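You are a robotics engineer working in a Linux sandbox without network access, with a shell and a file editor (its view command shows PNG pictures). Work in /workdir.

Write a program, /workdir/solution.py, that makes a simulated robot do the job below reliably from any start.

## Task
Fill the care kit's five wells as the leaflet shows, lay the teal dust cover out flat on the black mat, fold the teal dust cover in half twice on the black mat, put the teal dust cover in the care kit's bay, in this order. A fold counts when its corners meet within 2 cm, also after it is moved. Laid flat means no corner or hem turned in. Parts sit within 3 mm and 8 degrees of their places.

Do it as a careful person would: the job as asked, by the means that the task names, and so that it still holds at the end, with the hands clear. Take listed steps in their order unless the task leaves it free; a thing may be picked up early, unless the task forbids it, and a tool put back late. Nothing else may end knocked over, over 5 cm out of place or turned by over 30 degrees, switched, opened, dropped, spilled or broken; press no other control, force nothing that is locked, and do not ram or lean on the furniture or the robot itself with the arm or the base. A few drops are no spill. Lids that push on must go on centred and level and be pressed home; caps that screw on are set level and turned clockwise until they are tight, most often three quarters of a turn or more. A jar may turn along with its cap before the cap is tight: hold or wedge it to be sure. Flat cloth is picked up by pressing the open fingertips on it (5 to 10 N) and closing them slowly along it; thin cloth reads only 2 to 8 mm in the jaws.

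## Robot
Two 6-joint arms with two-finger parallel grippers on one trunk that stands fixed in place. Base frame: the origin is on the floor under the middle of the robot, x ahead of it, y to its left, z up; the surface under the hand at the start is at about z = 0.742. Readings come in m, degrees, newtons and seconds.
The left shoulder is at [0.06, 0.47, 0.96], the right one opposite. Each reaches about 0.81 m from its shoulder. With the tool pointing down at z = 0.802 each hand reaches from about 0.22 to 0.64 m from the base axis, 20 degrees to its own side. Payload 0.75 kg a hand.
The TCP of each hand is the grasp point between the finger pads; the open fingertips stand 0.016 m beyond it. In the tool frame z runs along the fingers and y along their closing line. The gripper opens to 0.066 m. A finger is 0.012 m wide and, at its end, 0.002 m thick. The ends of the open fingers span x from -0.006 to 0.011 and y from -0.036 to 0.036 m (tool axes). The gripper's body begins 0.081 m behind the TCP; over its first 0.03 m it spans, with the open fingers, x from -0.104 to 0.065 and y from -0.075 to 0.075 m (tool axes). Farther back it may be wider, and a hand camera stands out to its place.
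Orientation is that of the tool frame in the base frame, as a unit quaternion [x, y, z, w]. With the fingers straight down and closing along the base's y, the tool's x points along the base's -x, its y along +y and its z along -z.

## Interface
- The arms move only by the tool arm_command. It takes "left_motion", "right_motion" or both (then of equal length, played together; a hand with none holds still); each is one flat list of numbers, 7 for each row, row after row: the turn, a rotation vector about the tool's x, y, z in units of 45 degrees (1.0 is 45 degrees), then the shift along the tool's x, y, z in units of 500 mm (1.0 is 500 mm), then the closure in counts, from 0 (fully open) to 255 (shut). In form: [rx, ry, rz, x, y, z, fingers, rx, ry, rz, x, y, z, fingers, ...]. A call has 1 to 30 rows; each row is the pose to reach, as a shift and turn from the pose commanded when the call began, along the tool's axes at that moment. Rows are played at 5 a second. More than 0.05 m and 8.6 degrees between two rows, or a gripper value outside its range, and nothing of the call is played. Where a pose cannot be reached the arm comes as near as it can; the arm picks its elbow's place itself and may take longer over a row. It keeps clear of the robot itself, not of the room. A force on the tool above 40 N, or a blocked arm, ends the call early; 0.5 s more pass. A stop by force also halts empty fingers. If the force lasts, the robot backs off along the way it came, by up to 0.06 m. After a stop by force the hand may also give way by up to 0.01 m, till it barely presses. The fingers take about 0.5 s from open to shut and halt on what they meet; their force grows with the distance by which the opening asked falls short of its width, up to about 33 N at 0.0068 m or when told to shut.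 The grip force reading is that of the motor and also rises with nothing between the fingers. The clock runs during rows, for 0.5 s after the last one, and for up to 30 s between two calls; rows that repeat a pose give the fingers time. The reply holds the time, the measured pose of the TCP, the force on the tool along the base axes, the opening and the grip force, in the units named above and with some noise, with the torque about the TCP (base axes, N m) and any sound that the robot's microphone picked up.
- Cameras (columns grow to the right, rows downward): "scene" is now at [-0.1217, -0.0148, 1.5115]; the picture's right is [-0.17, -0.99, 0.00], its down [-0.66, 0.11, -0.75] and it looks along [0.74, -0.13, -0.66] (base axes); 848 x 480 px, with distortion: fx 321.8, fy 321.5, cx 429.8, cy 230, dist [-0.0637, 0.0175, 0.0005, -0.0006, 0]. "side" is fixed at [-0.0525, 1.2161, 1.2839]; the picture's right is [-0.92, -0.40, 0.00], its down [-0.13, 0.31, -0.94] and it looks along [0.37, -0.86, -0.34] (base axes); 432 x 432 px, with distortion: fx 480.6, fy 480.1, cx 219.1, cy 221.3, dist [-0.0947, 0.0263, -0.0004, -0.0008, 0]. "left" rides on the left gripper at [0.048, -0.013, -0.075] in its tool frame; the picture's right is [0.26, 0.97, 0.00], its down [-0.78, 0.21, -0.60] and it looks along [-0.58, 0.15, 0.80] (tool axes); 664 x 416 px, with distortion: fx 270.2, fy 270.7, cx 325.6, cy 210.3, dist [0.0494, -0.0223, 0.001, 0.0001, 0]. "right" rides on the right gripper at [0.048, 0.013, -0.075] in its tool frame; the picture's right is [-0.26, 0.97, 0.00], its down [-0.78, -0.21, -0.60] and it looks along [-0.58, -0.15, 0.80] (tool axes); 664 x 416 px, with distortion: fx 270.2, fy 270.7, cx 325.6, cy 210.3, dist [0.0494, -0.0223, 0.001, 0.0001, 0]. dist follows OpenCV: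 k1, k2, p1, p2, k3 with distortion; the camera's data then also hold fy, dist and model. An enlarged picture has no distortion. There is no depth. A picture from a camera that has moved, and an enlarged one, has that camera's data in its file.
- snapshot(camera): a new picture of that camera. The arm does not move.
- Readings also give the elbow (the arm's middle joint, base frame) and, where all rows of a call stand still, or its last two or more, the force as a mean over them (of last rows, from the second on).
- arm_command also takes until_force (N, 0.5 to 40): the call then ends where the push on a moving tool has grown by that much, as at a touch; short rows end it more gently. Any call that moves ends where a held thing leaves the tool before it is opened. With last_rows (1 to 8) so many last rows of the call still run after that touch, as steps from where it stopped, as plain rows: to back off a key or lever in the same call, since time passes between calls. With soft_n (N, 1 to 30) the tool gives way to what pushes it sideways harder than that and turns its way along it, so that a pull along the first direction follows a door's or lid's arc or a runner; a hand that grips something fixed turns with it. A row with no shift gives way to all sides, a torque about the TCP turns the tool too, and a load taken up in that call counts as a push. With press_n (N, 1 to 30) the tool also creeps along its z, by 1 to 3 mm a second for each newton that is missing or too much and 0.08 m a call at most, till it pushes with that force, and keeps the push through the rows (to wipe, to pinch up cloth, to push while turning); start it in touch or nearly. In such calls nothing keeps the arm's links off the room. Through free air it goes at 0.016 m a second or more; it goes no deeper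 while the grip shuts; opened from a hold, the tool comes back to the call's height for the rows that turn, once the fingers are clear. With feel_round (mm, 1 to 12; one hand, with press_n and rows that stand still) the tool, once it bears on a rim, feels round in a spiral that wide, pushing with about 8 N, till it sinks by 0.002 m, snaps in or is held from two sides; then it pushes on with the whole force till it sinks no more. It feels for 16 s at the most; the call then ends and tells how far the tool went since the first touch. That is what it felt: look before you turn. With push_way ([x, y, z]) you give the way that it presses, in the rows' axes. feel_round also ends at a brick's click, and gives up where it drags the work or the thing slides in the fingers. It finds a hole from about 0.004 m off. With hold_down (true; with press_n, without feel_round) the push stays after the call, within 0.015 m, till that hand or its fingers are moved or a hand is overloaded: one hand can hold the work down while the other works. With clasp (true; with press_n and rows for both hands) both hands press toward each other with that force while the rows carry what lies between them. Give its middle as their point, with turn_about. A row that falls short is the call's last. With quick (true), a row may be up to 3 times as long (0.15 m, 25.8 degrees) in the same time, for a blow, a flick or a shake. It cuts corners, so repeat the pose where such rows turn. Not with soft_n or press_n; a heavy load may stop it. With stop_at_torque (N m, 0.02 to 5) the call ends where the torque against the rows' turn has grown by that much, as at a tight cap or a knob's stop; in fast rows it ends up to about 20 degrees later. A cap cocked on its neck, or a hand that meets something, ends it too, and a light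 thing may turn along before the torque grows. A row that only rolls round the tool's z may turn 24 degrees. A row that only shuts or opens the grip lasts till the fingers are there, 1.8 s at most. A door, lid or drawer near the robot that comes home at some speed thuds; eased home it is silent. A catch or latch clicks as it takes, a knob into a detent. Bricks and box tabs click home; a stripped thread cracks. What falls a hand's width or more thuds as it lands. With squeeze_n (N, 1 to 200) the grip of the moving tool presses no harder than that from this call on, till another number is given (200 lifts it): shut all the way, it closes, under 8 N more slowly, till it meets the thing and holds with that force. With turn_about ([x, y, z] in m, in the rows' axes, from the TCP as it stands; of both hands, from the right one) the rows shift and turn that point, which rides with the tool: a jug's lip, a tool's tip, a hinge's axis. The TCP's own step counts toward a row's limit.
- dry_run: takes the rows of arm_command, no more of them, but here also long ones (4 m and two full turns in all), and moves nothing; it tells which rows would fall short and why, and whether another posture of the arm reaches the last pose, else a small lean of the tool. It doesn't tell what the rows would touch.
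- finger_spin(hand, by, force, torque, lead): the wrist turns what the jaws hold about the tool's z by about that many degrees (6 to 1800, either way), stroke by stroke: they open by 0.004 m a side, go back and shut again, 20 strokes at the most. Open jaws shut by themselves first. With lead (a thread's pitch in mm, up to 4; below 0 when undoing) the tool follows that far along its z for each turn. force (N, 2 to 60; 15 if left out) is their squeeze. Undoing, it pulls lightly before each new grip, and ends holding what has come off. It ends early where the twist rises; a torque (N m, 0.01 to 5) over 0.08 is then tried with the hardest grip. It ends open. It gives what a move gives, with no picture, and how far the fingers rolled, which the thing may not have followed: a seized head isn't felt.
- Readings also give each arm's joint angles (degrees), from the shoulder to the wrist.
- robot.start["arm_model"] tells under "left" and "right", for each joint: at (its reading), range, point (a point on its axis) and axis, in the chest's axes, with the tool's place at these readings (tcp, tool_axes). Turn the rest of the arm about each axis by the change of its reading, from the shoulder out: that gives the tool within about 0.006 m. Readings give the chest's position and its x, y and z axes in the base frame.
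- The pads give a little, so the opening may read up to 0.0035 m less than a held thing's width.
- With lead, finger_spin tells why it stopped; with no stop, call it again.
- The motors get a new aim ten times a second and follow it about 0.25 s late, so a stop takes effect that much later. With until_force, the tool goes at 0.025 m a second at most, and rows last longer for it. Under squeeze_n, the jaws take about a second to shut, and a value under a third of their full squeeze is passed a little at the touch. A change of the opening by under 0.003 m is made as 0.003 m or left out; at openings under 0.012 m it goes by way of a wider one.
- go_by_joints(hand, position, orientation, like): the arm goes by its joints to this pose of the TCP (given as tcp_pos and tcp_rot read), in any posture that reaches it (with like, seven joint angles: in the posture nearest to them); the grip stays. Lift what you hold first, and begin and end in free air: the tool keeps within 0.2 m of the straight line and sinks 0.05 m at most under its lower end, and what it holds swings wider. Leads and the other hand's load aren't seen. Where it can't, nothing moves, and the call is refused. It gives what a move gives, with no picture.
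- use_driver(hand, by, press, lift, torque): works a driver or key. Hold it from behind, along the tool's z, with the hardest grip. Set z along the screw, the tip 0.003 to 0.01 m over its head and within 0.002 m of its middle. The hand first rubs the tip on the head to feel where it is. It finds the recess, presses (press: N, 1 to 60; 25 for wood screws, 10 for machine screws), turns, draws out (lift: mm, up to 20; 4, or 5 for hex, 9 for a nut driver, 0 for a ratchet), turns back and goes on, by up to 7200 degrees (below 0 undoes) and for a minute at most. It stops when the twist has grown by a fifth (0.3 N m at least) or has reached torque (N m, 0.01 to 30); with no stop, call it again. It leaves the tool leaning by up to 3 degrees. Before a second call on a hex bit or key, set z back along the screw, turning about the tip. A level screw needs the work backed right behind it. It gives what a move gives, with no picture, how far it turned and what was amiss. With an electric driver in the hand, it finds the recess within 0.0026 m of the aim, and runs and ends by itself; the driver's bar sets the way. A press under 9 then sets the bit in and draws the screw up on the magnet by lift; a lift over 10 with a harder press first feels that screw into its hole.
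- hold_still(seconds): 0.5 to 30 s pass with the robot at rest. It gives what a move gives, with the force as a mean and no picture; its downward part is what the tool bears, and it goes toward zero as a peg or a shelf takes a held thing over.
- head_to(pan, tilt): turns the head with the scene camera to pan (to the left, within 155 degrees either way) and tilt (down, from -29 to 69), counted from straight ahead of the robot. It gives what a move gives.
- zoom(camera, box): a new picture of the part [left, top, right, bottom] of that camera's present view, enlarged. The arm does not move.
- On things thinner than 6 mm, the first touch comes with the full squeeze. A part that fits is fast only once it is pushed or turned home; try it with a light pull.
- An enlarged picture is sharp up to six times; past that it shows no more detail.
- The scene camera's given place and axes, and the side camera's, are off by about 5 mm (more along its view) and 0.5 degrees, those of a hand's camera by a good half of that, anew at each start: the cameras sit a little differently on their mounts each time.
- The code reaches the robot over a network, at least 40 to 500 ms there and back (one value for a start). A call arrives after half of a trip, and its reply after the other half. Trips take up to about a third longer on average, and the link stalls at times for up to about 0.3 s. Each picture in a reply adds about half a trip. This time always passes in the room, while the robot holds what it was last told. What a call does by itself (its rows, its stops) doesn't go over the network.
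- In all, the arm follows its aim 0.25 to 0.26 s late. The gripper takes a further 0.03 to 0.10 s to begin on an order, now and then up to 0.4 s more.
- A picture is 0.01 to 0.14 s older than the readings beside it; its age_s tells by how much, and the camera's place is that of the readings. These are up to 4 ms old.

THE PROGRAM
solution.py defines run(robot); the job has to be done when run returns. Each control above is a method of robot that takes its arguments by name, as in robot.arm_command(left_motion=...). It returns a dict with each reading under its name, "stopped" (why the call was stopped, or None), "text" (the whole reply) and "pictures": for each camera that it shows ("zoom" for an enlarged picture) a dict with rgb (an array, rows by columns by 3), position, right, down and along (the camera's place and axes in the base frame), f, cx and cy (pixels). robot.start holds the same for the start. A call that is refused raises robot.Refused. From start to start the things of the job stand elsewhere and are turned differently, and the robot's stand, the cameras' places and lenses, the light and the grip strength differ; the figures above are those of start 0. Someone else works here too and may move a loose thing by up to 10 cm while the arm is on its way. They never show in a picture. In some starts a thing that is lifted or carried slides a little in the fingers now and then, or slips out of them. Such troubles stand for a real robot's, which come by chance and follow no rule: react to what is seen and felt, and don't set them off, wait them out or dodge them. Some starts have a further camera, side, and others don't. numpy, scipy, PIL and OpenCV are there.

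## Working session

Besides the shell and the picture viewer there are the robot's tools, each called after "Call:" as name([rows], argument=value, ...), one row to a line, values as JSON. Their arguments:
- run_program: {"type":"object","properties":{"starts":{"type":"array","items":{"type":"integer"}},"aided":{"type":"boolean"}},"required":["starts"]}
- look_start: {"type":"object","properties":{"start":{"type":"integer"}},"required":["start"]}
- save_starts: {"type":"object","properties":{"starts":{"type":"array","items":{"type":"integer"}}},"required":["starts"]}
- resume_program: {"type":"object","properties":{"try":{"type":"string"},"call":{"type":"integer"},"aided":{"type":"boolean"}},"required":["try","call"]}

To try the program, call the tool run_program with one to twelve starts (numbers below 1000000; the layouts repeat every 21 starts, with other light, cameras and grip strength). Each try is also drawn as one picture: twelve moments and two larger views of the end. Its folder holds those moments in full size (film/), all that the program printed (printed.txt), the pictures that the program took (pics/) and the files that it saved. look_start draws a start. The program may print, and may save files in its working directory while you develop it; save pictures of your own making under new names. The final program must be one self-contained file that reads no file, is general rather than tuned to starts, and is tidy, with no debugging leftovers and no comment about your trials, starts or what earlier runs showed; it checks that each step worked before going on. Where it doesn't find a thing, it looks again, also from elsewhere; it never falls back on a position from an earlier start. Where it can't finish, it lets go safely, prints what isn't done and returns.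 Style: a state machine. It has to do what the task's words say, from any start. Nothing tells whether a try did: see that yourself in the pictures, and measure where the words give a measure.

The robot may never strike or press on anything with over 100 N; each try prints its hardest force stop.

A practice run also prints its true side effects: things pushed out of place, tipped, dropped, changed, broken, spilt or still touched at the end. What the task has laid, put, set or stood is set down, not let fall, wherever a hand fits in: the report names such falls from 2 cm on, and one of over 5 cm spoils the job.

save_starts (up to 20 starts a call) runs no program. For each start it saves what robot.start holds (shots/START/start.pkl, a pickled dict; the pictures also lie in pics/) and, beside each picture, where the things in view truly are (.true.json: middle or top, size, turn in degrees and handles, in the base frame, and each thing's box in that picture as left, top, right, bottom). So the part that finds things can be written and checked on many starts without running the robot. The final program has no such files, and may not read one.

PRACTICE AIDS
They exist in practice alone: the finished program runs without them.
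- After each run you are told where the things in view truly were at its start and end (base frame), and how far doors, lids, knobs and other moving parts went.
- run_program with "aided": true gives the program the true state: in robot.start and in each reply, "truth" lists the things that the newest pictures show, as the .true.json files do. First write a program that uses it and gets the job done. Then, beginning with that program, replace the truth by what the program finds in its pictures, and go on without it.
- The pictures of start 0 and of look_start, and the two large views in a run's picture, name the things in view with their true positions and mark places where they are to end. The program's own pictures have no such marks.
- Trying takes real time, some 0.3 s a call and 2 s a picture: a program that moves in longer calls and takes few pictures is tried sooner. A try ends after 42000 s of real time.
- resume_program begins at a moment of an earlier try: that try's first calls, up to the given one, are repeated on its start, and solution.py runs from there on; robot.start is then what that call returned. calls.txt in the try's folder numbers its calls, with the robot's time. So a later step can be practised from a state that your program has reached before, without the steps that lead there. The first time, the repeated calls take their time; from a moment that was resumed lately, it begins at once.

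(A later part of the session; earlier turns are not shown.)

Call:
run_program(starts=[0,1,3,4,5,6,8,9,10,11,13,15], aided=true)

```text
start 0: the program ran to its end; ended at 1041 s after 423 calls; force stops 1, the hardest at 40 N; side effects: kit cover is still touched; picture: runs/121_start0/film.png
truly, at the start (base frame, m): small grease tub middle [0.309, 0.429, 0.764], turned 64.0 degrees; oil dropper bottle middle [0.455, 0.404, 0.789], turned -153.0 degrees; spare tap tube middle [0.472, 0.466, 0.784], turned -106.0 degrees; push grease gun middle [0.605, 0.455, 0.789], turned 47.0 degrees; fuse vial middle [0.557, 0.459, 0.768], turned -100.0 degrees; teal dust cover middle [0.506, 0.051, 0.767], its own corners [[0.529, 0.1, 0.743], [0.612, 0.043, 0.744], [0.464, 0.088, 0.779], [0.361, 0.024, 0.743]], 18% lying open; black mat top [0.48, 0.12, 0.742], turned -90.0 degrees; care kit's bay top [0.515, -0.275, 0.744], turned -90.0 degrees; care kit case middle [0.482, -0.275, 0.757], turned -90.0 degrees
truly, at the end (base frame, m): small grease tub middle [0.329, 0.593, 0.764], turned 66.0 degrees; oil dropper bottle middle [0.454, 0.58, 0.789], turned -157.0 degrees; spare tap tube middle [0.434, 0.653, 0.751], turned -19.0 degrees; push grease gun middle [0.628, 0.616, 0.754], turned -15.0 degrees; fuse vial middle [0.561, 0.541, 0.748], turned 170.0 degrees; teal dust cover middle [0.536, -0.075, 0.767], its own corners [[0.389, -0.157, 0.749], [0.43, -0.153, 0.741], [0.556, 0.046, 0.777], [0.543, 0.05, 0.775]], 24% lying open; black mat top [0.48, 0.12, 0.742], turned -90.0 degrees; care kit's bay top [0.517, -0.28, 0.744], turned -91.0 degrees; care kit leaflet middle [0.797, 0.247, 0.873], turned -87.0 degrees; care kit case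 middle [0.484, -0.28, 0.757], turned -91.0 degrees

start 1: the program ran to its end; ended at 1031 s after 429 calls; force stops 0; side effects: none; picture: runs/121_start1/film.png
truly, at the start (base frame, m): small grease tub middle [0.551, 0.331, 0.765], turned -171.0 degrees; oil dropper bottle middle [0.507, 0.396, 0.789], turned 150.0 degrees; spare tap tube middle [0.313, 0.494, 0.784], turned -66.0 degrees; push grease gun middle [0.388, 0.386, 0.789], turned -175.0 degrees; fuse vial middle [0.573, 0.502, 0.768], turned -5.0 degrees; teal dust cover middle [0.497, 0.06, 0.762], its own corners [[0.512, 0.115, 0.743], [0.608, 0.097, 0.743], [0.414, 0.062, 0.754], [0.345, 0.026, 0.743]], 21% lying open; black mat top [0.48, 0.07, 0.742], turned -90.0 degrees; care kit's bay top [0.515, -0.325, 0.744], turned -90.0 degrees; care kit case middle [0.482, -0.325, 0.757], turned -90.0 degrees
truly, at the end (base frame, m): small grease tub middle [0.546, 0.546, 0.764], turned -165.0 degrees; oil dropper bottle middle [0.507, 0.534, 0.789], turned 146.0 degrees; spare tap tube middle [0.313, 0.494, 0.784], turned -66.0 degrees; push grease gun middle [0.384, 0.522, 0.789], turned -165.0 degrees; fuse vial middle [0.58, 0.525, 0.768], turned -122.0 degrees; teal dust cover middle [0.485, 0.114, 0.748], its own corners [[0.33, 0.037, 0.743], [0.51, -0.094, 0.743], [0.368, 0.162, 0.743], [0.588, 0.319, 0.747]], 47% lying open; black mat top [0.48, 0.07, 0.742], turned -90.0 degrees; care kit's bay top [0.516, -0.328, 0.744], turned -90.0 degrees; care kit case middle [0.483, -0.328, 0.757], turned -90.0 degrees; care kit leaflet middle [0.819, 0.191, 0.873], turned -93.0 degrees

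start 3: the program ran to its end; ended at 1033 s after 431 calls; force stops 0; side effects: none; picture: runs/121_start3/film.png
truly, at the start (base frame, m): small grease tub middle [0.44, 0.466, 0.764], turned 74.0 degrees; oil dropper bottle middle [0.327, 0.223, 0.789], turned 61.0 degrees; spare tap tube middle [0.359, 0.294, 0.784], turned -77.0 degrees; push grease gun middle [0.532, 0.251, 0.789], turned 36.0 degrees; fuse vial middle [0.407, 0.275, 0.768], turned -98.0 degrees; teal dust cover middle [0.46, -0.152, 0.767], its own corners [[0.502, -0.112, 0.743], [0.579, -0.156, 0.743], [0.43, -0.1, 0.767], [0.304, -0.143, 0.743]], 20% lying open; black mat top [0.48, -0.08, 0.742], turned -90.0 degrees; care kit's bay top [0.515, -0.475, 0.744], turned -90.0 degrees
truly, at the end (base frame, m): small grease tub middle [0.44, 0.466, 0.764], turned 74.0 degrees; oil dropper bottle middle [0.33, 0.372, 0.789], turned 73.0 degrees; spare tap tube middle [0.357, 0.413, 0.751], turned 3.0 degrees; push grease gun middle [0.515, 0.41, 0.754], turned 23.0 degrees; fuse vial middle [0.408, 0.341, 0.748], turned 180.0 degrees; teal dust cover middle [0.465, -0.064, 0.744], its own corners [[0.64, 0.131, 0.748], [0.336, 0.15, 0.743], [0.298, -0.272, 0.746], [0.603, -0.284, 0.753]], 97% lying open; black mat top [0.48, -0.08, 0.742], turned -90.0 degrees; care kit's bay top [0.516, -0.477, 0.744], turned -90.0 degrees; care kit case middle [0.483, -0.477, 0.757], turned -90.0 degrees

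start 4: the program ran to its end; ended at 1271 s after 481 calls; force stops 0; side effects: none; picture: runs/121_start4/film.png
truly, at the start (base frame, m): small grease tub middle [0.618, 0.352, 0.764], turned -72.0 degrees; oil dropper bottle middle [0.356, 0.219, 0.789], turned 28.0 degrees; spare tap tube middle [0.398, 0.281, 0.784], turned -112.0 degrees; push grease gun middle [0.501, 0.252, 0.789], turned -107.0 degrees; fuse vial middle [0.628, 0.201, 0.768], turned 5.0 degrees; teal dust cover middle [0.516, -0.122, 0.766], its own corners [[0.553, -0.078, 0.743], [0.619, -0.152, 0.745], [0.474, -0.091, 0.777], [0.375, -0.097, 0.743]], 18% lying open; black mat top [0.48, -0.08, 0.742], turned -90.0 degrees; care kit's bay top [0.515, -0.475, 0.744], turned -90.0 degrees
truly, at the end (base frame, m): small grease tub middle [0.612, 0.391, 0.764], turned -69.0 degrees; oil dropper bottle middle [0.362, 0.426, 0.757], turned -6.0 degrees; spare tap tube middle [0.531, 0.516, 0.751], turned 45.0 degrees; push grease gun middle [0.556, 0.232, 0.753], turned -107.0 degrees; fuse vial middle [0.632, 0.234, 0.748], turned -7.0 degrees; teal dust cover middle [0.493, -0.484, 0.748], its own corners [[0.548, -0.378, 0.752], [0.541, -0.365, 0.75], [0.559, -0.365, 0.749], [0.561, -0.385, 0.745]], 26% lying open; black mat top [0.48, -0.08, 0.742], turned -90.0 degrees; care kit's bay top [0.516, -0.479, 0.744], turned -90.0 degrees; care kit case middle [0.483, -0.478, 0.757], turned -90.0 degrees

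start 5: the program ran to its end; ended at 1050 s after 433 calls; force stops 0; side effects: kit cover is still touched; picture: runs/121_start5/film.png
truly, at the start (base frame, m): small grease tub middle [0.421, 0.277, 0.764], turned -158.0 degrees; oil dropper bottle middle [0.341, 0.247, 0.789], turned -169.0 degrees; spare tap tube middle [0.401, 0.357, 0.784], turned -85.0 degrees; push grease gun middle [0.429, 0.191, 0.789], turned 27.0 degrees; fuse vial middle [0.29, 0.202, 0.768], turned -23.0 degrees; teal dust cover middle [0.522, -0.07, 0.766], its own corners [[0.559, -0.017, 0.743], [0.627, -0.089, 0.743], [0.496, -0.043, 0.797], [0.359, -0.088, 0.743]], 21% lying open; black mat top [0.48, -0.08, 0.742], turned -90.0 degrees; care kit's bay top [0.515, -0.475, 0.744], turned -90.0 degrees; care kit case middle [0.482, -0.475, 0.757], turned -90.0 degrees
truly, at the end (base frame, m): small grease tub middle [0.434, 0.409, 0.764], turned -142.0 degrees; oil dropper bottle middle [0.342, 0.373, 0.789], turned -172.0 degrees; spare tap tube middle [0.389, 0.38, 0.784], turned -70.0 degrees; push grease gun middle [0.455, 0.356, 0.754], turned 55.0 degrees; fuse vial middle [0.306, 0.263, 0.748], turned -15.0 degrees; teal dust cover middle [0.432, -0.033, 0.752], its own corners [[0.571, -0.242, 0.765], [0.304, -0.211, 0.755], [0.316, 0.194, 0.746], [0.514, 0.158, 0.78]], 78% lying open; black mat top [0.48, -0.08, 0.742], turned -90.0 degrees; care kit's bay top [0.515, -0.475, 0.744], turned -90.0 degrees; care kit case middle [0.482, -0.475, 0.757], turned -90.0 degrees; care kit leaflet middle [0.817, -0.07, 0.873], turned -93.0 degrees

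start 6: the program ran to its end; ended at 1034 s after 422 calls; force stops 0; side effects: kit cover is still touched; picture: runs/121_start6/film.png
truly, at the start (base frame, m): small grease tub middle [0.476, 0.448, 0.764], turned -158.0 degrees; oil dropper bottle middle [0.375, 0.445, 0.789], turned -63.0 degrees; spare tap tube middle [0.349, 0.532, 0.784], turned -112.0 degrees; push grease gun middle [0.523, 0.556, 0.789], turned 86.0 degrees; fuse vial middle [0.319, 0.467, 0.768], turned -177.0 degrees; teal dust cover middle [0.497, 0.111, 0.766], its own corners [[0.535, 0.154, 0.743], [0.608, 0.08, 0.745], [0.532, 0.127, 0.809], [0.351, 0.154, 0.743]], 18% lying open; black mat top [0.48, 0.12, 0.742], turned -90.0 degrees; care kit's bay top [0.515, -0.275, 0.744], turned -90.0 degrees; care kit case middle [0.482, -0.275, 0.757], turned -90.0 degrees
truly, at the end (base frame, m): small grease tub middle [0.481, 0.597, 0.764], turned -156.0 degrees; oil dropper bottle middle [0.376, 0.577, 0.789], turned -62.0 degrees; spare tap tube middle [0.32, 0.591, 0.751], turned -13.0 degrees; push grease gun middle [0.523, 0.556, 0.789], turned 86.0 degrees; fuse vial middle [0.318, 0.515, 0.748], turned -179.0 degrees; teal dust cover middle [0.455, 0.118, 0.747], its own corners [[0.595, 0.339, 0.761], [0.319, 0.315, 0.757], [0.314, -0.102, 0.777], [0.593, -0.071, 0.763]], 91% lying open; black mat top [0.48, 0.12, 0.742], turned -90.0 degrees; care kit's bay top [0.516, -0.279, 0.744], turned -90.0 degrees; care kit case middle [0.483, -0.279, 0.757], turned -90.0 degrees

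start 8: the program ran to its end; ended at 1056 s after 408 calls; force stops 0; side effects: kit taps on the floor; picture: runs/121_start8/film.png
truly, at the start (base frame, m): small grease tub middle [0.52, 0.424, 0.764], turned 115.0 degrees; oil dropper bottle middle [0.527, 0.607, 0.789], turned 139.0 degrees; spare tap tube middle [0.408, 0.506, 0.784], turned -101.0 degrees; push grease gun middle [0.63, 0.427, 0.789], turned -6.0 degrees; fuse vial middle [0.553, 0.512, 0.768], turned 47.0 degrees; teal dust cover middle [0.485, 0.129, 0.768], its own corners [[0.519, 0.183, 0.743], [0.6, 0.113, 0.743], [0.461, 0.187, 0.775], [0.324, 0.165, 0.743]], 23% lying open; black mat top [0.48, 0.12, 0.742], turned -90.0 degrees; care kit's bay top [0.515, -0.275, 0.744], turned -90.0 degrees; care kit case middle [0.482, -0.275, 0.757], turned -90.0 degrees
truly, at the end (base frame, m): small grease tub middle [0.514, 0.597, 0.764], turned 96.0 degrees; oil dropper bottle middle [0.528, 0.637, 0.789], turned 98.0 degrees; spare tap tube middle [0.212, 0.54, 0.011], turned -152.0 degrees; push grease gun middle [0.62, 0.625, 0.754], turned 8.0 degrees; fuse vial middle [0.558, 0.594, 0.748], turned -10.0 degrees; teal dust cover middle [0.493, 0.163, 0.749], its own corners [[0.333, 0.221, 0.747], [0.562, 0.403, 0.76], [0.333, 0.081, 0.743], [0.538, -0.056, 0.76]], 52% lying open; black mat top [0.48, 0.12, 0.742], turned -90.0 degrees; care kit's bay top [0.515, -0.275, 0.744], turned -90.0 degrees; care kit case middle [0.482, -0.275, 0.757], turned -90.0 degrees; care kit leaflet middle [0.848, 0.223, 0.873], turned -100.0 degrees

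start 9: the program ran to its end; ended at 1041 s after 402 calls; force stops 0; side effects: kit cover is still touched; picture: runs/121_start9/film.png
truly, at the start (base frame, m): small grease tub middle [0.562, 0.521, 0.764], turned -133.0 degrees; oil dropper bottle middle [0.638, 0.433, 0.789], turned -114.0 degrees; spare tap tube middle [0.364, 0.471, 0.784], turned -114.0 degrees; push grease gun middle [0.297, 0.509, 0.789], turned -42.0 degrees; fuse vial middle [0.58, 0.452, 0.768], turned -174.0 degrees; teal dust cover middle [0.523, 0.168, 0.766], its own corners [[0.565, 0.214, 0.743], [0.634, 0.138, 0.743], [0.53, 0.21, 0.81], [0.359, 0.206, 0.743]], 21% lying open; black mat top [0.48, 0.12, 0.742], turned -90.0 degrees; care kit's bay top [0.515, -0.275, 0.744], turned -90.0 degrees; care kit case middle [0.482, -0.275, 0.757], turned -90.0 degrees
truly, at the end (base frame, m): small grease tub middle [0.568, 0.598, 0.764], turned -116.0 degrees; oil dropper bottle middle [0.641, 0.582, 0.789], turned -123.0 degrees; spare tap tube middle [0.379, 0.608, 0.751], turned 162.0 degrees; push grease gun middle [0.309, 0.576, 0.754], turned -1.0 degrees; fuse vial middle [0.584, 0.487, 0.748], turned 174.0 degrees; teal dust cover middle [0.424, 0.227, 0.796], its own corners [[0.362, -0.012, 0.754], [0.391, 0.187, 0.743], [0.519, 0.365, 0.978], [0.488, 0.261, 0.743]], 30% lying open; black mat top [0.48, 0.12, 0.742], turned -90.0 degrees; care kit's bay top [0.516, -0.278, 0.744], turned -90.0 degrees; care kit leaflet middle [0.832, 0.254, 0.873], turned -101.0 degrees

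start 10: the program ran to its end; ended at 1123 s after 468 calls; force stops 0; side effects: kit fuses on the floor; picture: runs/121_start10/film.png
truly, at the start (base frame, m): small grease tub middle [0.395, 0.421, 0.764], turned -59.0 degrees; oil dropper bottle middle [0.548, 0.208, 0.789], turned -84.0 degrees; spare tap tube middle [0.321, 0.266, 0.784], turned -54.0 degrees; push grease gun middle [0.402, 0.249, 0.789], turned 126.0 degrees; fuse vial middle [0.3, 0.203, 0.768], turned -14.0 degrees; teal dust cover middle [0.534, -0.094, 0.767], its own corners [[0.539, -0.053, 0.748], [0.649, -0.088, 0.743], [0.49, -0.056, 0.779], [0.368, -0.116, 0.743]], 20% lying open; black mat top [0.48, -0.08, 0.742], turned -90.0 degrees; care kit's bay top [0.515, -0.475, 0.744], turned -90.0 degrees; care kit case middle [0.482, -0.475, 0.757], turned -90.0 degrees
truly, at the end (base frame, m): small grease tub middle [0.397, 0.424, 0.764], turned -59.0 degrees; oil dropper bottle middle [0.552, 0.373, 0.789], turned -97.0 degrees; spare tap tube middle [0.273, 0.427, 0.751], turned 151.0 degrees; push grease gun middle [0.407, 0.388, 0.79], turned 122.0 degrees; fuse vial middle [0.27, 0.341, 0.008], turned 139.0 degrees; teal dust cover middle [0.509, -0.483, 0.748], its own corners [[0.576, -0.373, 0.745], [0.558, -0.386, 0.751], [0.582, -0.371, 0.749], [0.583, -0.387, 0.751]], 26% lying open; black mat top [0.48, -0.08, 0.742], turned -90.0 degrees; care kit's bay top [0.516, -0.479, 0.744], turned -90.0 degrees; care kit case middle [0.483, -0.479, 0.757], turned -90.0 degrees

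start 11: the program ran to its end; ended at 1041 s after 392 calls; force stops 0; side effects: none; picture: runs/121_start11/film.png
truly, at the start (base frame, m): small grease tub middle [0.707, 0.328, 0.764], turned -119.0 degrees; oil dropper bottle middle [0.485, 0.231, 0.789], turned -80.0 degrees; spare tap tube middle [0.289, 0.318, 0.784], turned -93.0 degrees; push grease gun middle [0.511, 0.304, 0.789], turned 8.0 degrees; fuse vial middle [0.359, 0.369, 0.768], turned -63.0 degrees; teal dust cover middle [0.508, -0.102, 0.765], its own corners [[0.541, -0.051, 0.743], [0.619, -0.117, 0.745], [0.497, -0.064, 0.794], [0.35, -0.084, 0.743]], 20% lying open; black mat top [0.48, -0.08, 0.742], turned -90.0 degrees; care kit's bay top [0.515, -0.475, 0.744], turned -90.0 degrees
truly, at the end (base frame, m): small grease tub middle [0.711, 0.349, 0.764], turned -129.0 degrees; oil dropper bottle middle [0.485, 0.376, 0.789], turned -57.0 degrees; spare tap tube middle [0.313, 0.377, 0.751], turned -33.0 degrees; push grease gun middle [0.556, 0.422, 0.754], turned 178.0 degrees; fuse vial middle [0.359, 0.369, 0.768], turned -63.0 degrees; teal dust cover middle [0.456, -0.075, 0.745], its own corners [[0.302, 0.145, 0.745], [0.587, 0.133, 0.758], [0.583, -0.291, 0.752], [0.339, -0.262, 0.768]], 93% lying open; black mat top [0.48, -0.08, 0.742], turned -90.0 degrees; care kit's bay top [0.515, -0.475, 0.744], turned -90.0 degrees; care kit case middle [0.482, -0.475, 0.757], turned -90.0 degrees; care kit leaflet middle [0.869, -0.044, 0.873], turned -94.0 degrees

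start 13: the program ran to its end; ended at 1046 s after 454 calls; force stops 0; side effects: kit cover is still touched; picture: runs/121_start13/film.png
truly, at the start (base frame, m): small grease tub middle [0.448, 0.451, 0.764], turned -99.0 degrees; oil dropper bottle middle [0.595, 0.437, 0.789], turned -134.0 degrees; spare tap tube middle [0.376, 0.465, 0.784], turned -88.0 degrees; push grease gun middle [0.296, 0.527, 0.789], turned -120.0 degrees; fuse vial middle [0.546, 0.397, 0.768], turned -160.0 degrees; teal dust cover middle [0.494, 0.182, 0.765], its own corners [[0.528, 0.222, 0.743], [0.587, 0.145, 0.747], [0.503, 0.224, 0.805], [0.339, 0.209, 0.743]], 19% lying open; black mat top [0.48, 0.12, 0.742], turned -90.0 degrees; care kit's bay top [0.515, -0.275, 0.744], turned -90.0 degrees; care kit case middle [0.482, -0.275, 0.757], turned -90.0 degrees
truly, at the end (base frame, m): small grease tub middle [0.444, 0.592, 0.764], turned -105.0 degrees; oil dropper bottle middle [0.593, 0.583, 0.789], turned -124.0 degrees; spare tap tube middle [0.395, 0.599, 0.751], turned -45.0 degrees; push grease gun middle [0.292, 0.635, 0.754], turned -28.0 degrees; fuse vial middle [0.553, 0.573, 0.748], turned 168.0 degrees; teal dust cover middle [0.463, 0.102, 0.748], its own corners [[0.562, -0.091, 0.743], [0.348, -0.102, 0.8], [0.306, 0.306, 0.779], [0.59, 0.313, 0.762]], 88% lying open; black mat top [0.48, 0.12, 0.742], turned -90.0 degrees; care kit's bay top [0.516, -0.28, 0.744], turned -90.0 degrees; care kit case middle [0.483, -0.28, 0.757], turned -90.0 degrees

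start 15: the program ran to its end; ended at 1172 s after 447 calls; force stops 0; side effects: none; picture: runs/121_start15/film.png
truly, at the start (base frame, m): small grease tub middle [0.478, 0.512, 0.764], turned -47.0 degrees; oil dropper bottle middle [0.58, 0.491, 0.789], turned 86.0 degrees; spare tap tube middle [0.395, 0.416, 0.784], turned -75.0 degrees; push grease gun middle [0.324, 0.458, 0.789], turned -50.0 degrees; fuse vial middle [0.472, 0.428, 0.768], turned 49.0 degrees; teal dust cover middle [0.471, 0.042, 0.766], its own corners [[0.495, 0.092, 0.743], [0.583, 0.058, 0.743], [0.425, 0.012, 0.779], [0.32, -0.015, 0.743]], 20% lying open; black mat top [0.48, 0.12, 0.742], turned -90.0 degrees; care kit's bay top [0.515, -0.275, 0.744], turned -90.0 degrees; care kit case middle [0.482, -0.275, 0.757], turned -90.0 degrees
truly, at the end (base frame, m): small grease tub middle [0.479, 0.598, 0.764], turned -56.0 degrees; oil dropper bottle middle [0.572, 0.581, 0.789], turned 92.0 degrees; spare tap tube middle [0.4, 0.604, 0.75], turned -6.0 degrees; push grease gun middle [0.325, 0.616, 0.754], turned -5.0 degrees; fuse vial middle [0.471, 0.471, 0.748], turned 2.0 degrees; teal dust cover middle [0.495, -0.288, 0.748], its own corners [[0.405, -0.202, 0.745], [0.407, -0.198, 0.747], [0.399, -0.199, 0.746], [0.409, -0.219, 0.766]], 26% lying open; black mat top [0.48, 0.12, 0.742], turned -90.0 degrees; care kit's bay top [0.516, -0.282, 0.744], turned -91.0 degrees
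```

```bash
cd /workdir/runs; for s in 0 1 3 4 5 6 8 9 10 11 13 15; do echo "== $s"; grep -E "^F (CYCLE|undrawn|hanging2|draped|mat|bay|spine)|lead|TROUBLE|SLIP|Traceback" 121_start$s/out.txt | cut -c1-200; done
```

```text
== 0
F CYCLE (8, 0.04)
TROUBLE the hems of the first fold do not lie as they should
F CYCLE (8, 0.046)
   lead 1.5
F undrawn  out [-8, -5, -12, -9] along [198, 202, -194, -202]
F hanging2 ridge-wise [2, -3, -4, 3] cross [14, -5, -12, -14] z [43, 38, 48, 38] [1.9, 3.2]
F draped   [[0, -3, 12], [-5, -8, 1], [7, 12, 1], [-2, -1, 1]] GAP 23 plan 23 top 31 
F spine    w 5.3 tip [-11, 10, 13]
F mat      [[2, -4, 10], [-5, -7, 1], [6, 12, 1], [-3, -1, 1]] GAP 22 plan 22 top 32 
F spine    w 2.9 tip [-13, 9, 10]
F bay      [[8, -8, 12], [-6, -8, 3], [2, 15, 3], [-5, 0, 3]] GAP 25 plan 24 top 33 from bay [-114, 71]
F CYCLE (8, 0.04)
== 1
F CYCLE (8, 0.046)
SLIP the load slipped out of the fingers
SLIP the load slipped out of the fingers
   lead -5.7
   lead -2.1
   lead -1.9
   lead -1.1
   lead 2.5
F undrawn  out [-23, -18, -21, -17] along [214, 217, -205, -220]
SLIP the load slipped out of the fingers
F CYCLE (8, 0.04)
   lead -0.4
   lead 2.6
F undrawn  out [-1, -7, -15, -8] along [193, 204, -201, -204]
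F hanging2 ridge-wise [-8, -1, -14, -6] cross [9, 7, -1, 5] z [42, 37, 41, 38] [1.9, 3.1]
F draped   [[2, -7, 6], [-3, -8, 5], [3, 5, 2], [-2, 9, 3]] GAP 17 plan 17 top 28 
F spine    w 4.3 tip [-11, 9, 11]
F mat      [[4, -6, 6], [-1, -8, 5], [0, 5, 2], [-3, 10, 3]] GAP 18 plan 17 top 20 
F spine    w 8.9 tip [-13, 9, 10]
F bay      [[14, -8, 4], [-4, -7, 11], [-3, 6, 6], [-7, 8, 7]] GAP 27 plan 27 top 27 from bay [-78, 100]
F CYCLE (8, 0.046)
== 3
F CYCLE (8, 0.046)
   lead 4.6
   lead 2.6
F undrawn  out [-10, -10, -29, 2] along [192, 203, -201, -184]
F hanging2 ridge-wise [3, 14, 6, 33] cross [17, -10, -27, -7] z [44, 38, 44, 63] [2.1, 3.2]
F draped   [[7, -29, 1], [-13, 3, 3], [-7, 0, 18], [12, 26, 1]] GAP 55 plan 55 top 28 
F spine    w 6.2 tip [-12, 4, 13]
F mat      [[8, -29, 1], [-13, 3, 1], [-7, -1, 19], [12, 26, 1]] GAP 55 plan 55 top 27 
F spine    w 8.7 tip [-14, 3, 11]
F bay      [[-5, -12, 3], [-16, 0, 14], [6, -7, 18], [14, 19, 3]] GAP 37 plan 37 top 31 from bay [62, 99]
F CYCLE (8, 0.04)
== 4
F CYCLE (8, 0.04)
SLIP the load slipped out of the fingers
SLIP the load slipped out of the fingers
   lead 1.3
   lead 2.8
F undrawn  out [-12, -4, -11, -14] along [193, 199, -191, -198]
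F hanging2 ridge-wise [-15, -4, 19, -6] cross [23, 15, -4, -8] z [41, 40, 63, 41] [1.9, 2.4]
F draped   [[-8, -13, 1], [-6, -2, 1], [15, 17, 15], [-2, -1, 18]] GAP 41 plan 38 top 33 
F spine    w 3.0 tip [-10, 3, 11]
F mat      [[-9, -14, 1], [-7, -3, 1], [19, 17, 15], [-3, -1, 18]] GAP 44 plan 42 top 22 
F spine    w 5.4 tip [-14, 4, 14]
F bay      [[-12, -17, 3], [-10, -5, 3], [24, 27, 11], [-2, -6, 22]] GAP 57 plan 57 top 27 from bay [44, 99]
F CYCLE (8, 0.046)
   lead 0.1
   lead 4.1
   lead 3.4
F undrawn  out [-22, -10, -12, -9] along [192, 205, -198, -203]
F hanging2 ridge-wise [4, 12, -10, -17] cross [11, -1, -10, 5] z [64, 37, 40, 38] [1.9, 3.0]
F draped   [[20, 1, 8], [-5, 10, 1], [-7, -5, 8], [-8, -7, 1]] GAP 30 plan 29 top 28 
F spine    w 3.8 tip [-11, 5, 15]
F mat      [[16, 0, 8], [-8, 9, 1], [3, -2, 12], [-10, -8, 2]] GAP 28 plan 27 top 26 
F spine    w 2.7 tip [-15, 5, 11]
F bay      [[12, 9, 3], [-8, 7, 7], [5, -4, 10], [-8, -11, 8]] GAP 29 plan 28 top 21 from bay [35, 106]
== 5
F CYCLE (8, 0.046)
   lead 1.6
F undrawn  out [-11, -9, -21, -12] along [198, 204, -202, -205]
F hanging2 ridge-wise [-1, -4, 0, 7] cross [18, -3, -5, -2] z [44, 39, 43, 34] [1.8, 3.2]
F draped   [[6, -4, 1], [-3, -2, 4], [0, 0, 6], [-3, 6, 2]] GAP 13 plan 13 top 39 
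F spine    w 3.2 tip [-14, 8, 15]
F mat      [[6, -4, 1], [-3, -2, 4], [0, 0, 6], [-3, 6, 2]] GAP 13 plan 13 top 22 
F spine    w 3.5 tip [-14, 5, 11]
F bay      [[2, 0, 3], [-2, -3, 9], [2, 0, 11], [-2, 3, 9]] GAP 8 plan 6 top 34 from bay [25, 105]
F CYCLE (8, 0.04)
== 6
F CYCLE (8, 0.046)
   lead -1.5
   lead 2.9
F undrawn  out [-14, -11, -10, -23] along [203, 205, -200, -189]
F hanging2 ridge-wise [-1, 2, -2, -22] cross [7, 5, -1, 4] z [41, 35, 43, 46] [1.8, 3.1]
F draped   [[-5, -10, 5], [-9, -10, 2], [3, 0, 1], [11, 19, 4]] GAP 35 plan 35 top 30 
F spine    w 4.5 tip [-11, 10, 14]
F mat      [[-1, -11, 5], [-8, -10, 2], [-1, 1, 1], [9, 19, 4]] GAP 34 plan 34 top 34 
F spine    w 4.6 tip [-12, 11, 13]
F bay      [[11, -11, 6], [-7, -9, 7], [-7, 0, 3], [2, 19, 6]] GAP 31 plan 31 top 40 from bay [-97, 71]
F CYCLE (8, 0.04)
SLIP the load slipped out of the fingers
   lead -4.9
   lead 2.4
F undrawn  out [-21, -6, -6, -7] along [204, 201, -197, -205]
F hanging2 ridge-wise [-35, -7, 14, -2] cross [25, 10, -2, -1] z [27, 30, 54, 29] [2.2, 2.8]
F draped   [[-15, 27, 15], [-3, -3, 4], [23, -21, 3], [-5, -3, 2]] GAP 62 plan 61 top 31 
F spine    w 3.7 tip [-10, 9, 11]
F mat      [[-6, 24, 18], [-6, -2, 4], [20, -20, 4], [-8, -2, 2]] GAP 53 plan 51 top 24 
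F spine    w 2.9 tip [-12, 10, 12]
F bay      [[0, 19, 21], [-7, -1, 6], [15, -15, 6], [-9, -2, 5]] GAP 40 plan 37 top 32 from bay [-104, 83]
F CYCLE (8, 0.046)
== 8
F CYCLE (8, 0.046)
SLIP the load slipped out of the fingers
   lead 0.9
   lead 1.1
   lead 3.3
F undrawn  out [-22, -9, -19, -5] along [177, 206, -203, -198]
F hanging2 ridge-wise [-19, -10, -10, -21] cross [23, 7, -7, 4] z [60, 37, 43, 38] [2.2, 3.7]
F draped   [[16, 7, 21], [-9, -7, 7], [2, -2, 1], [-9, 2, 4]] GAP 32 plan 29 top 31 
F spine    w 3.1 tip [-10, 10, 13]
F mat      [[18, 7, 21], [-10, -8, 7], [1, -2, 1], [-9, 3, 4]] GAP 34 plan 31 top 30 
F spine    w 1.9 tip [-12, 9, 10]
F spine    w 1.9 tip [-14, 11, 10]
F spine    w 1.9 tip [-16, 12, 9]
TROUBLE the fingers do not get hold of the whole packet
F CYCLE (8, 0.04)
== 9
F CYCLE (8, 0.046)
   lead -3.0
   lead 5.1
   lead 2.9
F undrawn  out [-13, -9, -6, -6] along [202, 203, -200, -204]
F hanging2 ridge-wise [-5, 0, -5, -2] cross [19, 2, -3, 0] z [38, 32, 37, 31] [2.5, 3.2]
F draped   [[-2, 4, 15], [-2, -1, 7], [5, -3, 1], [-1, -1, 1]] GAP 17 plan 10 top 27 
F spine    w 2.9 tip [-11, 10, 13]
F mat      [[8, 2, 15], [-5, 0, 7], [1, -2, 1], [-5, 0, 2]] GAP 18 plan 13 top 17 
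F spine    w 7.9 tip [-13, 10, 10]
F bay      [[18, -4, 17], [-7, 2, 9], [-3, 0, 3], [-7, 2, 4]] GAP 29 plan 26 top 30 from bay [-82, 97]
F CYCLE (8, 0.04)
== 10
F CYCLE (8, 0.04)
   lead 0.4
   lead 1.0
   lead 3.5
F undrawn  out [-12, -7, -12, -5] along [200, 204, -202, -205]
F hanging2 ridge-wise [-3, 1, -6, 8] cross [22, -1, -12, -2] z [39, 36, 38, 35] [2.0, 2.7]
F draped   [[27, -1, 3], [-8, 0, 1], [-10, -3, 12], [-8, 4, 1]] GAP 38 plan 37 top 27 
F spine    w 3.4 tip [-12, 5, 11]
F mat      [[26, -2, 2], [-8, 1, 1], [-10, -3, 13], [-8, 5, 2]] GAP 38 plan 36 top 18 
F spine    w 10.5 tip [-13, 4, 12]
F bay      [[-3, 4, 3], [-5, 4, 11], [7, -9, 16], [1, 1, 10]] GAP 22 plan 18 top 21 from bay [70, 96]
F CYCLE (8, 0.046)
   lead 2.1
F undrawn  out [-13, -24, -13, -10] along [198, 187, -198, -204]
F hanging2 ridge-wise [1, -22, -6, 7] cross [18, -1, -9, -1] z [45, 46, 42, 36] [1.7, 3.7]
F draped   [[30, 0, 14], [-1, -16, 6], [-14, 4, 6], [-16, 11, 1]] GAP 49 plan 47 top 29 
F spine    w 3.4 tip [-14, 6, 14]
F mat      [[29, 0, 15], [-1, -15, 6], [-13, 3, 6], [-15, 11, 1]] GAP 47 plan 45 top 25 
F spine    w 8.8 tip [-14, 4, 11]
F bay      [[-6, 1, 3], [7, -17, 9], [8, 8, 9], [-8, 7, 7]] GAP 28 plan 28 top 22 from bay [57, 99]
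== 11
F CYCLE (8, 0.04)
SLIP the load slipped out of the fingers
== 13
F CYCLE (8, 0.04)
   lead 2.9
F undrawn  out [-10, -8, -13, -8] along [203, 204, -199, -205]
F hanging2 ridge-wise [-3, 2, -11, 3] cross [13, -9, -21, -9] z [39, 38, 38, 41] [2.1, 2.3]
F draped   [[-3, 0, 12], [-3, -6, 1], [3, 7, 1], [3, -1, 1]] GAP 15 plan 15 top 26 
F spine    w 4.2 tip [-11, 9, 13]
F mat      [[4, -3, 15], [-2, -5, 1], [-2, 8, 1], [0, -1, 1]] GAP 19 plan 13 top 27 
F spine    w 3.1 tip [-11, 9, 11]
F bay      [[25, -13, 9], [-5, -2, 3], [-13, 12, 3], [-6, 2, 3]] GAP 46 plan 45 top 38 from bay [-123, 64]
F CYCLE (8, 0.046)
   lead 2.3
F undrawn  out [-10, -3, -19, -10] along [199, 200, -197, -207]
F hanging2 ridge-wise [0, -1, -5, 13] cross [21, -3, -11, -5] z [40, 32, 40, 33] [2.3, 3.4]
F draped   [[-1, 4, 20], [-5, -2, 2], [7, 2, 1], [0, -4, 1]] GAP 21 plan 13 top 27 
F spine    w 3.4 tip [-9, 8, 12]
F mat      [[6, 3, 24], [-7, -1, 3], [4, 2, 1], [-3, -3, 2]] GAP 25 plan 14 top 24 
F spine    w 9.1 tip [-12, 8, 9]
F bay      [[20, -14, 18], [-11, 3, 9], [-2, 9, 3], [-8, 2, 7]] GAP 36 plan 35 top 28 from bay [-90, 92]
F CYCLE (8, 0.04)
== 15
F CYCLE (8, 0.04)
   lead -0.5
   lead 3.3
F undrawn  out [-10, -8, -12, -7] along [199, 204, -201, -205]
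F hanging2 ridge-wise [-12, 4, -7, -6] cross [10, 11, -11, 7] z [38, 37, 39, 34] [2.1, 3.4]
F draped   [[0, 6, 10], [-1, -8, 7], [5, -1, 1], [-4, 4, 2]] GAP 15 plan 14 top 27 
F spine    w 5.7 tip [-10, 8, 11]
F mat      [[-1, 6, 11], [-1, -8, 7], [5, -1, 1], [-3, 4, 2]] GAP 15 plan 14 top 19 
F spine    w 5.5 tip [-12, 9, 11]
F bay      [[-1, 3, 11], [0, -8, 8], [4, 1, 3], [-4, 4, 3]] GAP 13 plan 12 top 21 from bay [-98, 92]
F CYCLE (8, 0.046)
SLIP the load slipped out of the fingers
   lead 1.4
F undrawn  out [-13, -7, -19, -13] along [193, 204, -204, -199]
F hanging2 ridge-wise [-9, 9, 5, 1] cross [6, -7, -15, -11] z [47, 37, 44, 41] [2.3, 3.4]
F draped   [[3, 9, 19], [-5, -7, 1], [5, -3, 1], [-3, 1, 2]] GAP 25 plan 18 top 31 
F spine    w 3.1 tip [-12, 9, 11]
F mat      [[9, 6, 20], [-6, -6, 1], [3, -3, 1], [-6, 2, 2]] GAP 27 plan 19 top 20 
F spine    w 3.4 tip [-13, 10, 11]
F bay      [[14, 4, 24], [-5, -6, 4], [-2, 0, 3], [-7, 2, 5]] GAP 30 plan 22 top 30 from bay [-113, 74]
```

```bash
cd /workdir/dev; wc -l p*.py devkit.py hooksm.py exp58.py; cat exp58.py; cat hooksm.py
```

```text
   168 p1_base.py
   335 p2_arm.py
   181 p3_survey.py
   139 p4_plan.py
   238 p5_items.py
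   190 p6_cloth.py
   119 p7_moves.py
   237 p7_pinch.py
    75 p7_stroke.py
   359 p8a_items.py
   174 p8b_spread.py
   277 p8c_fold.py
    12 pk.py
   206 devkit.py
    81 hooksm.py
    13 exp58.py
  2804 total
_flat=Job.lies_flat
Job.lies_flat=lambda self,cloth,slack: cloth.area>.975*CLOTH.prod() and (_flat(self,cloth,.022) or self.ironed)
def run(robot):
    global JOB,HEM_PRESS,HEM_OPENING
    spy,job,rig=quick_setup(robot); JOB=job; PICS.clear()
    V=((8,.046),(8,.040))
    k=variant('r121'); job.blocks=dev_blocks(job); clear_items(job); limit=spy.t+1000; state='inspect'; job.tail=job.mat.centre
    while spy.t<limit and state:
        HEM_PRESS,HEM_OPENING=V[k%2]; print('F CYCLE',V[k%2]); k+=1
        if drive(job,state,limit,('fold_once',))!='fold_once': return
        state=drive(job,'fold_once',limit+300,('recover','inspect'))
        job.second=False
        if state!='inspect': state='unfold' if state is None else 'leave_cloth'
_hook=hook
def hook(*a):
    try: hook1(*a)
    except Trouble as e: print('hook',e)
    except Exception:
        import traceback; print(traceback.format_exc())
def seen(job): return job.rig.robot.thing('cover') is not None
def four(job):
    """near-left(top), far-left(bottom), near-right, far-right"""
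    return mine(job)[job.order]
def I(a): return (np.asarray(a)*1e3).round().astype(int).tolist()
def ws(job): return [round(job.rig[h].opening*1e3,1) for h in (job.far,OTHER[job.far])]
def ctx(job): return dict(far=getattr(job,'far',None),mat=(job.mat.centre,job.mat.turn),C=four(job) if seen(job) and hasattr(job,'order') else None)
def around(p,dx,dy,zs): return np.array([[p[0]+a,p[1]+b,z] for a in(-dx,dx) for b in(-dy,dy) for z in zs])
def ridge_frame(job):
    rig=job.rig
    if job.second:
        H,O=rig[OTHER[job.far]].tip,rig[job.far].tip; e=unit((H-O)[:2]); return H,e,-normal_of(e)
    L,R=rig['left'].tip,rig['right'].tip; e=unit((L-R)[:2]); return (L+R)/2,e,-normal_of(e)
def hook1(kind,*a):
    job=JOB; rig=job.rig
    if kind=='flat':
        C=mine(job); job.order=[int(np.argmax(C[:,:2]@v)) for v in ((-1,1),(1,1),(-1,-1),(1,-1))]; job.second=False; C=four(job)
        print('F flat z',I(C[:,2]-MAT_Z),'sides',I(length(C[[0,2,0,1]]-C[[1,3,2,3]])))
    elif kind in('ridge','pairs'):
        tag=a[1]+('2' if job.second and a[1][-1]!='2' else ''); m=(rig['left'].tip+rig['right'].tip)/2
        if tag=='ridge': keep(job,rig.enlarge(around(m,.17,.25,(MAT_Z,m[2]))),tag,**ctx(job))
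        elif tag in('half','hanging'): return
        elif tag=='laid': rig.look('scene')
        elif tag=='hanging2': keep(job,rig.enlarge(around(m,.04,.13,(m[2]+.02,m[2]-.25))),tag,**ctx(job))
        elif tag=='laid2': rig.look('scene')
        else:
            keep(job,rig.enlarge(around(m,.12,.25,(MAT_Z,m[2]))),tag,**ctx(job))
        o,e,n=ridge_frame(job); C=four(job)
        print('F %-8s'%tag,'ridge-wise',I((C[:,:2]-o[:2])@e),'cross',I((C[:,:2]-o[:2])@n),'z',I(C[:,2]-MAT_Z),ws(job))
    elif kind=='strip':
        _,along,out,P=a; job.second=True; C=four(job); job.frame=(P[1],out,along)
        print('F strip    out',I((C[:,:2]-P[1])@out),'along',I((C[:,:2]-P[1])@along),'z',I(C[:,2]-MAT_Z),'width',I((P[1]-P[0])@out),'skew',I((P[1]-P[0])@along),P[0].round(3))
    elif kind=='bared':
        o,out,along=job.frame; keep(job,a[1],'bared',**ctx(job)); C=four(job)
        print('F bared    out',I((C[:,:2]-o)@out),'along',I((C[:,:2]-o)@along),'bare',I(list(a[2].values())))
    elif kind=='spine':
        if a[1]=='down': pass
        else: print('F spine    w %.1f'%(rig['right'].opening*1e3),'tip',I(rig['right'].tip-at(job.spine.point,MAT_Z)))
    elif kind=='undrawn':
        o,out,along=job.frame; keep(job,rig.enlarge(around(o-.06*out,.1,.22,(MAT_Z,))),'undrawn',**ctx(job)); C=four(job)
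        print('F undrawn  out',I((C[:,:2]-o)@out),'along',I((C[:,:2]-o)@along))
    elif kind=='tent':
        P=a[1]; h=OTHER[job.far]; o,out,along=job.frame
        keep(job,rig.enlarge(around(o-.06*out,.09,.08,(MAT_Z,MAT_Z+.02))),'tent',**ctx(job)); C=four(job)
        print('F tent     out',I((C[:,:2]-o)@out),'along',I((C[:,:2]-o)@along),ws(job))
    elif kind in('hover','down','shut','lift','astride','opened','over'):
        _,P=a
        if getattr(job,'second',0):
            for h,p in P.items():
                tag=kind+('O' if h==job.far else 'H'); (kind=='shut' and h!=job.far) and keep(job,rig.look(h),tag,**ctx(job))
                if kind!='hover': print('   ',tag,'off',I(rig[h].pose[0]-p.pose(.035*(kind=='lift'),None if kind=='down' else 0)[0]),'w %.1f'%(rig[h].opening*1e3),lean(rig,h))
    elif kind=='stack':
        tag=a[1]; job.second=False
        if tag in('laid','handed'): rig.look('scene')
        if tag in('mat',): m=at(job.spine.point-.09*way(job.spine_way()),MAT_Z); keep(job,rig.enlarge(around(m,.15,.15,(MAT_Z,))),tag,**ctx(job))
        C=four(job); c=C.mean(0); gap=length(C[:,None]-C[None]).max(); plan=length(C[:,None,:2]-C[None,:,:2]).max()
        e=way(job.spine_way() if tag not in('laid','bay') else -90); R=C-at(c,MAT_Z); R=np.c_[R[:,:2]@e,R[:,:2]@normal_of(e),R[:,2]]
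        print('F %-8s'%tag,I(R),'GAP %.0f plan %.0f top %.0f'%(gap*1e3,plan*1e3,(rig.robot.thing('cover')['top_z']-MAT_Z)*1e3),'' if tag not in('laid','bay') else 'from bay %s'%I(c[:2]-job.kit.bay))
        if gap<.08 and tag in('mat','bay'): keep(job,rig.enlarge(around(c,.06,.09,(MAT_Z,))),'stack'+tag,**ctx(job))
        if gap<.08 and tag=='bay':
            for t2,p,h in(('close',c[:2]+[-.025,-.015],.17),):
                ax=attitude(-15,-14); pos=at(p,MAT_Z+h)-ax@CAMERA_PLACE
                travel(rig,{'right':leaned(rig['right'],pos+ax@TIP,ax,.585)},job.blocks,FULL_OPENING); keep(job,rig.look('right'),t2,bay=job.kit.bay,**ctx(job))
            job.park()
    elif kind=='stroke':
        _,S,tag=a
        for n,s in S.items():
            if tag=='down': print('  STROKE',n,s.corner,'out %.0f az %.0f tilt %d steep %.0f'%(heading(s.out),s.azimuth,s.tilt,np.degrees(s.steepest)))
            if tag in('over','down'): keep(job,rig.look(n),'scoop'+tag)
            if tag=='shut': keep(job,rig.look(n),'scoop'); print('    shut tip',I(rig[n].tip-at(s.pin,MAT_Z)),'w %.1f'%(rig[n].opening*1e3))
    elif kind=='see':
        _,cam,tag=a; keep(job,cam,tag,**ctx(job)); print('SEE',tag,rig.robot.n,corners_txt(rig.robot),'area',job.cloth and round(job.cloth.area,4))
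        if tag in('packet','strip'): print('   rect',job.cloth.rectangle())
        if tag=='inspect': job.second=False
    else: _hook(kind,*a)
```

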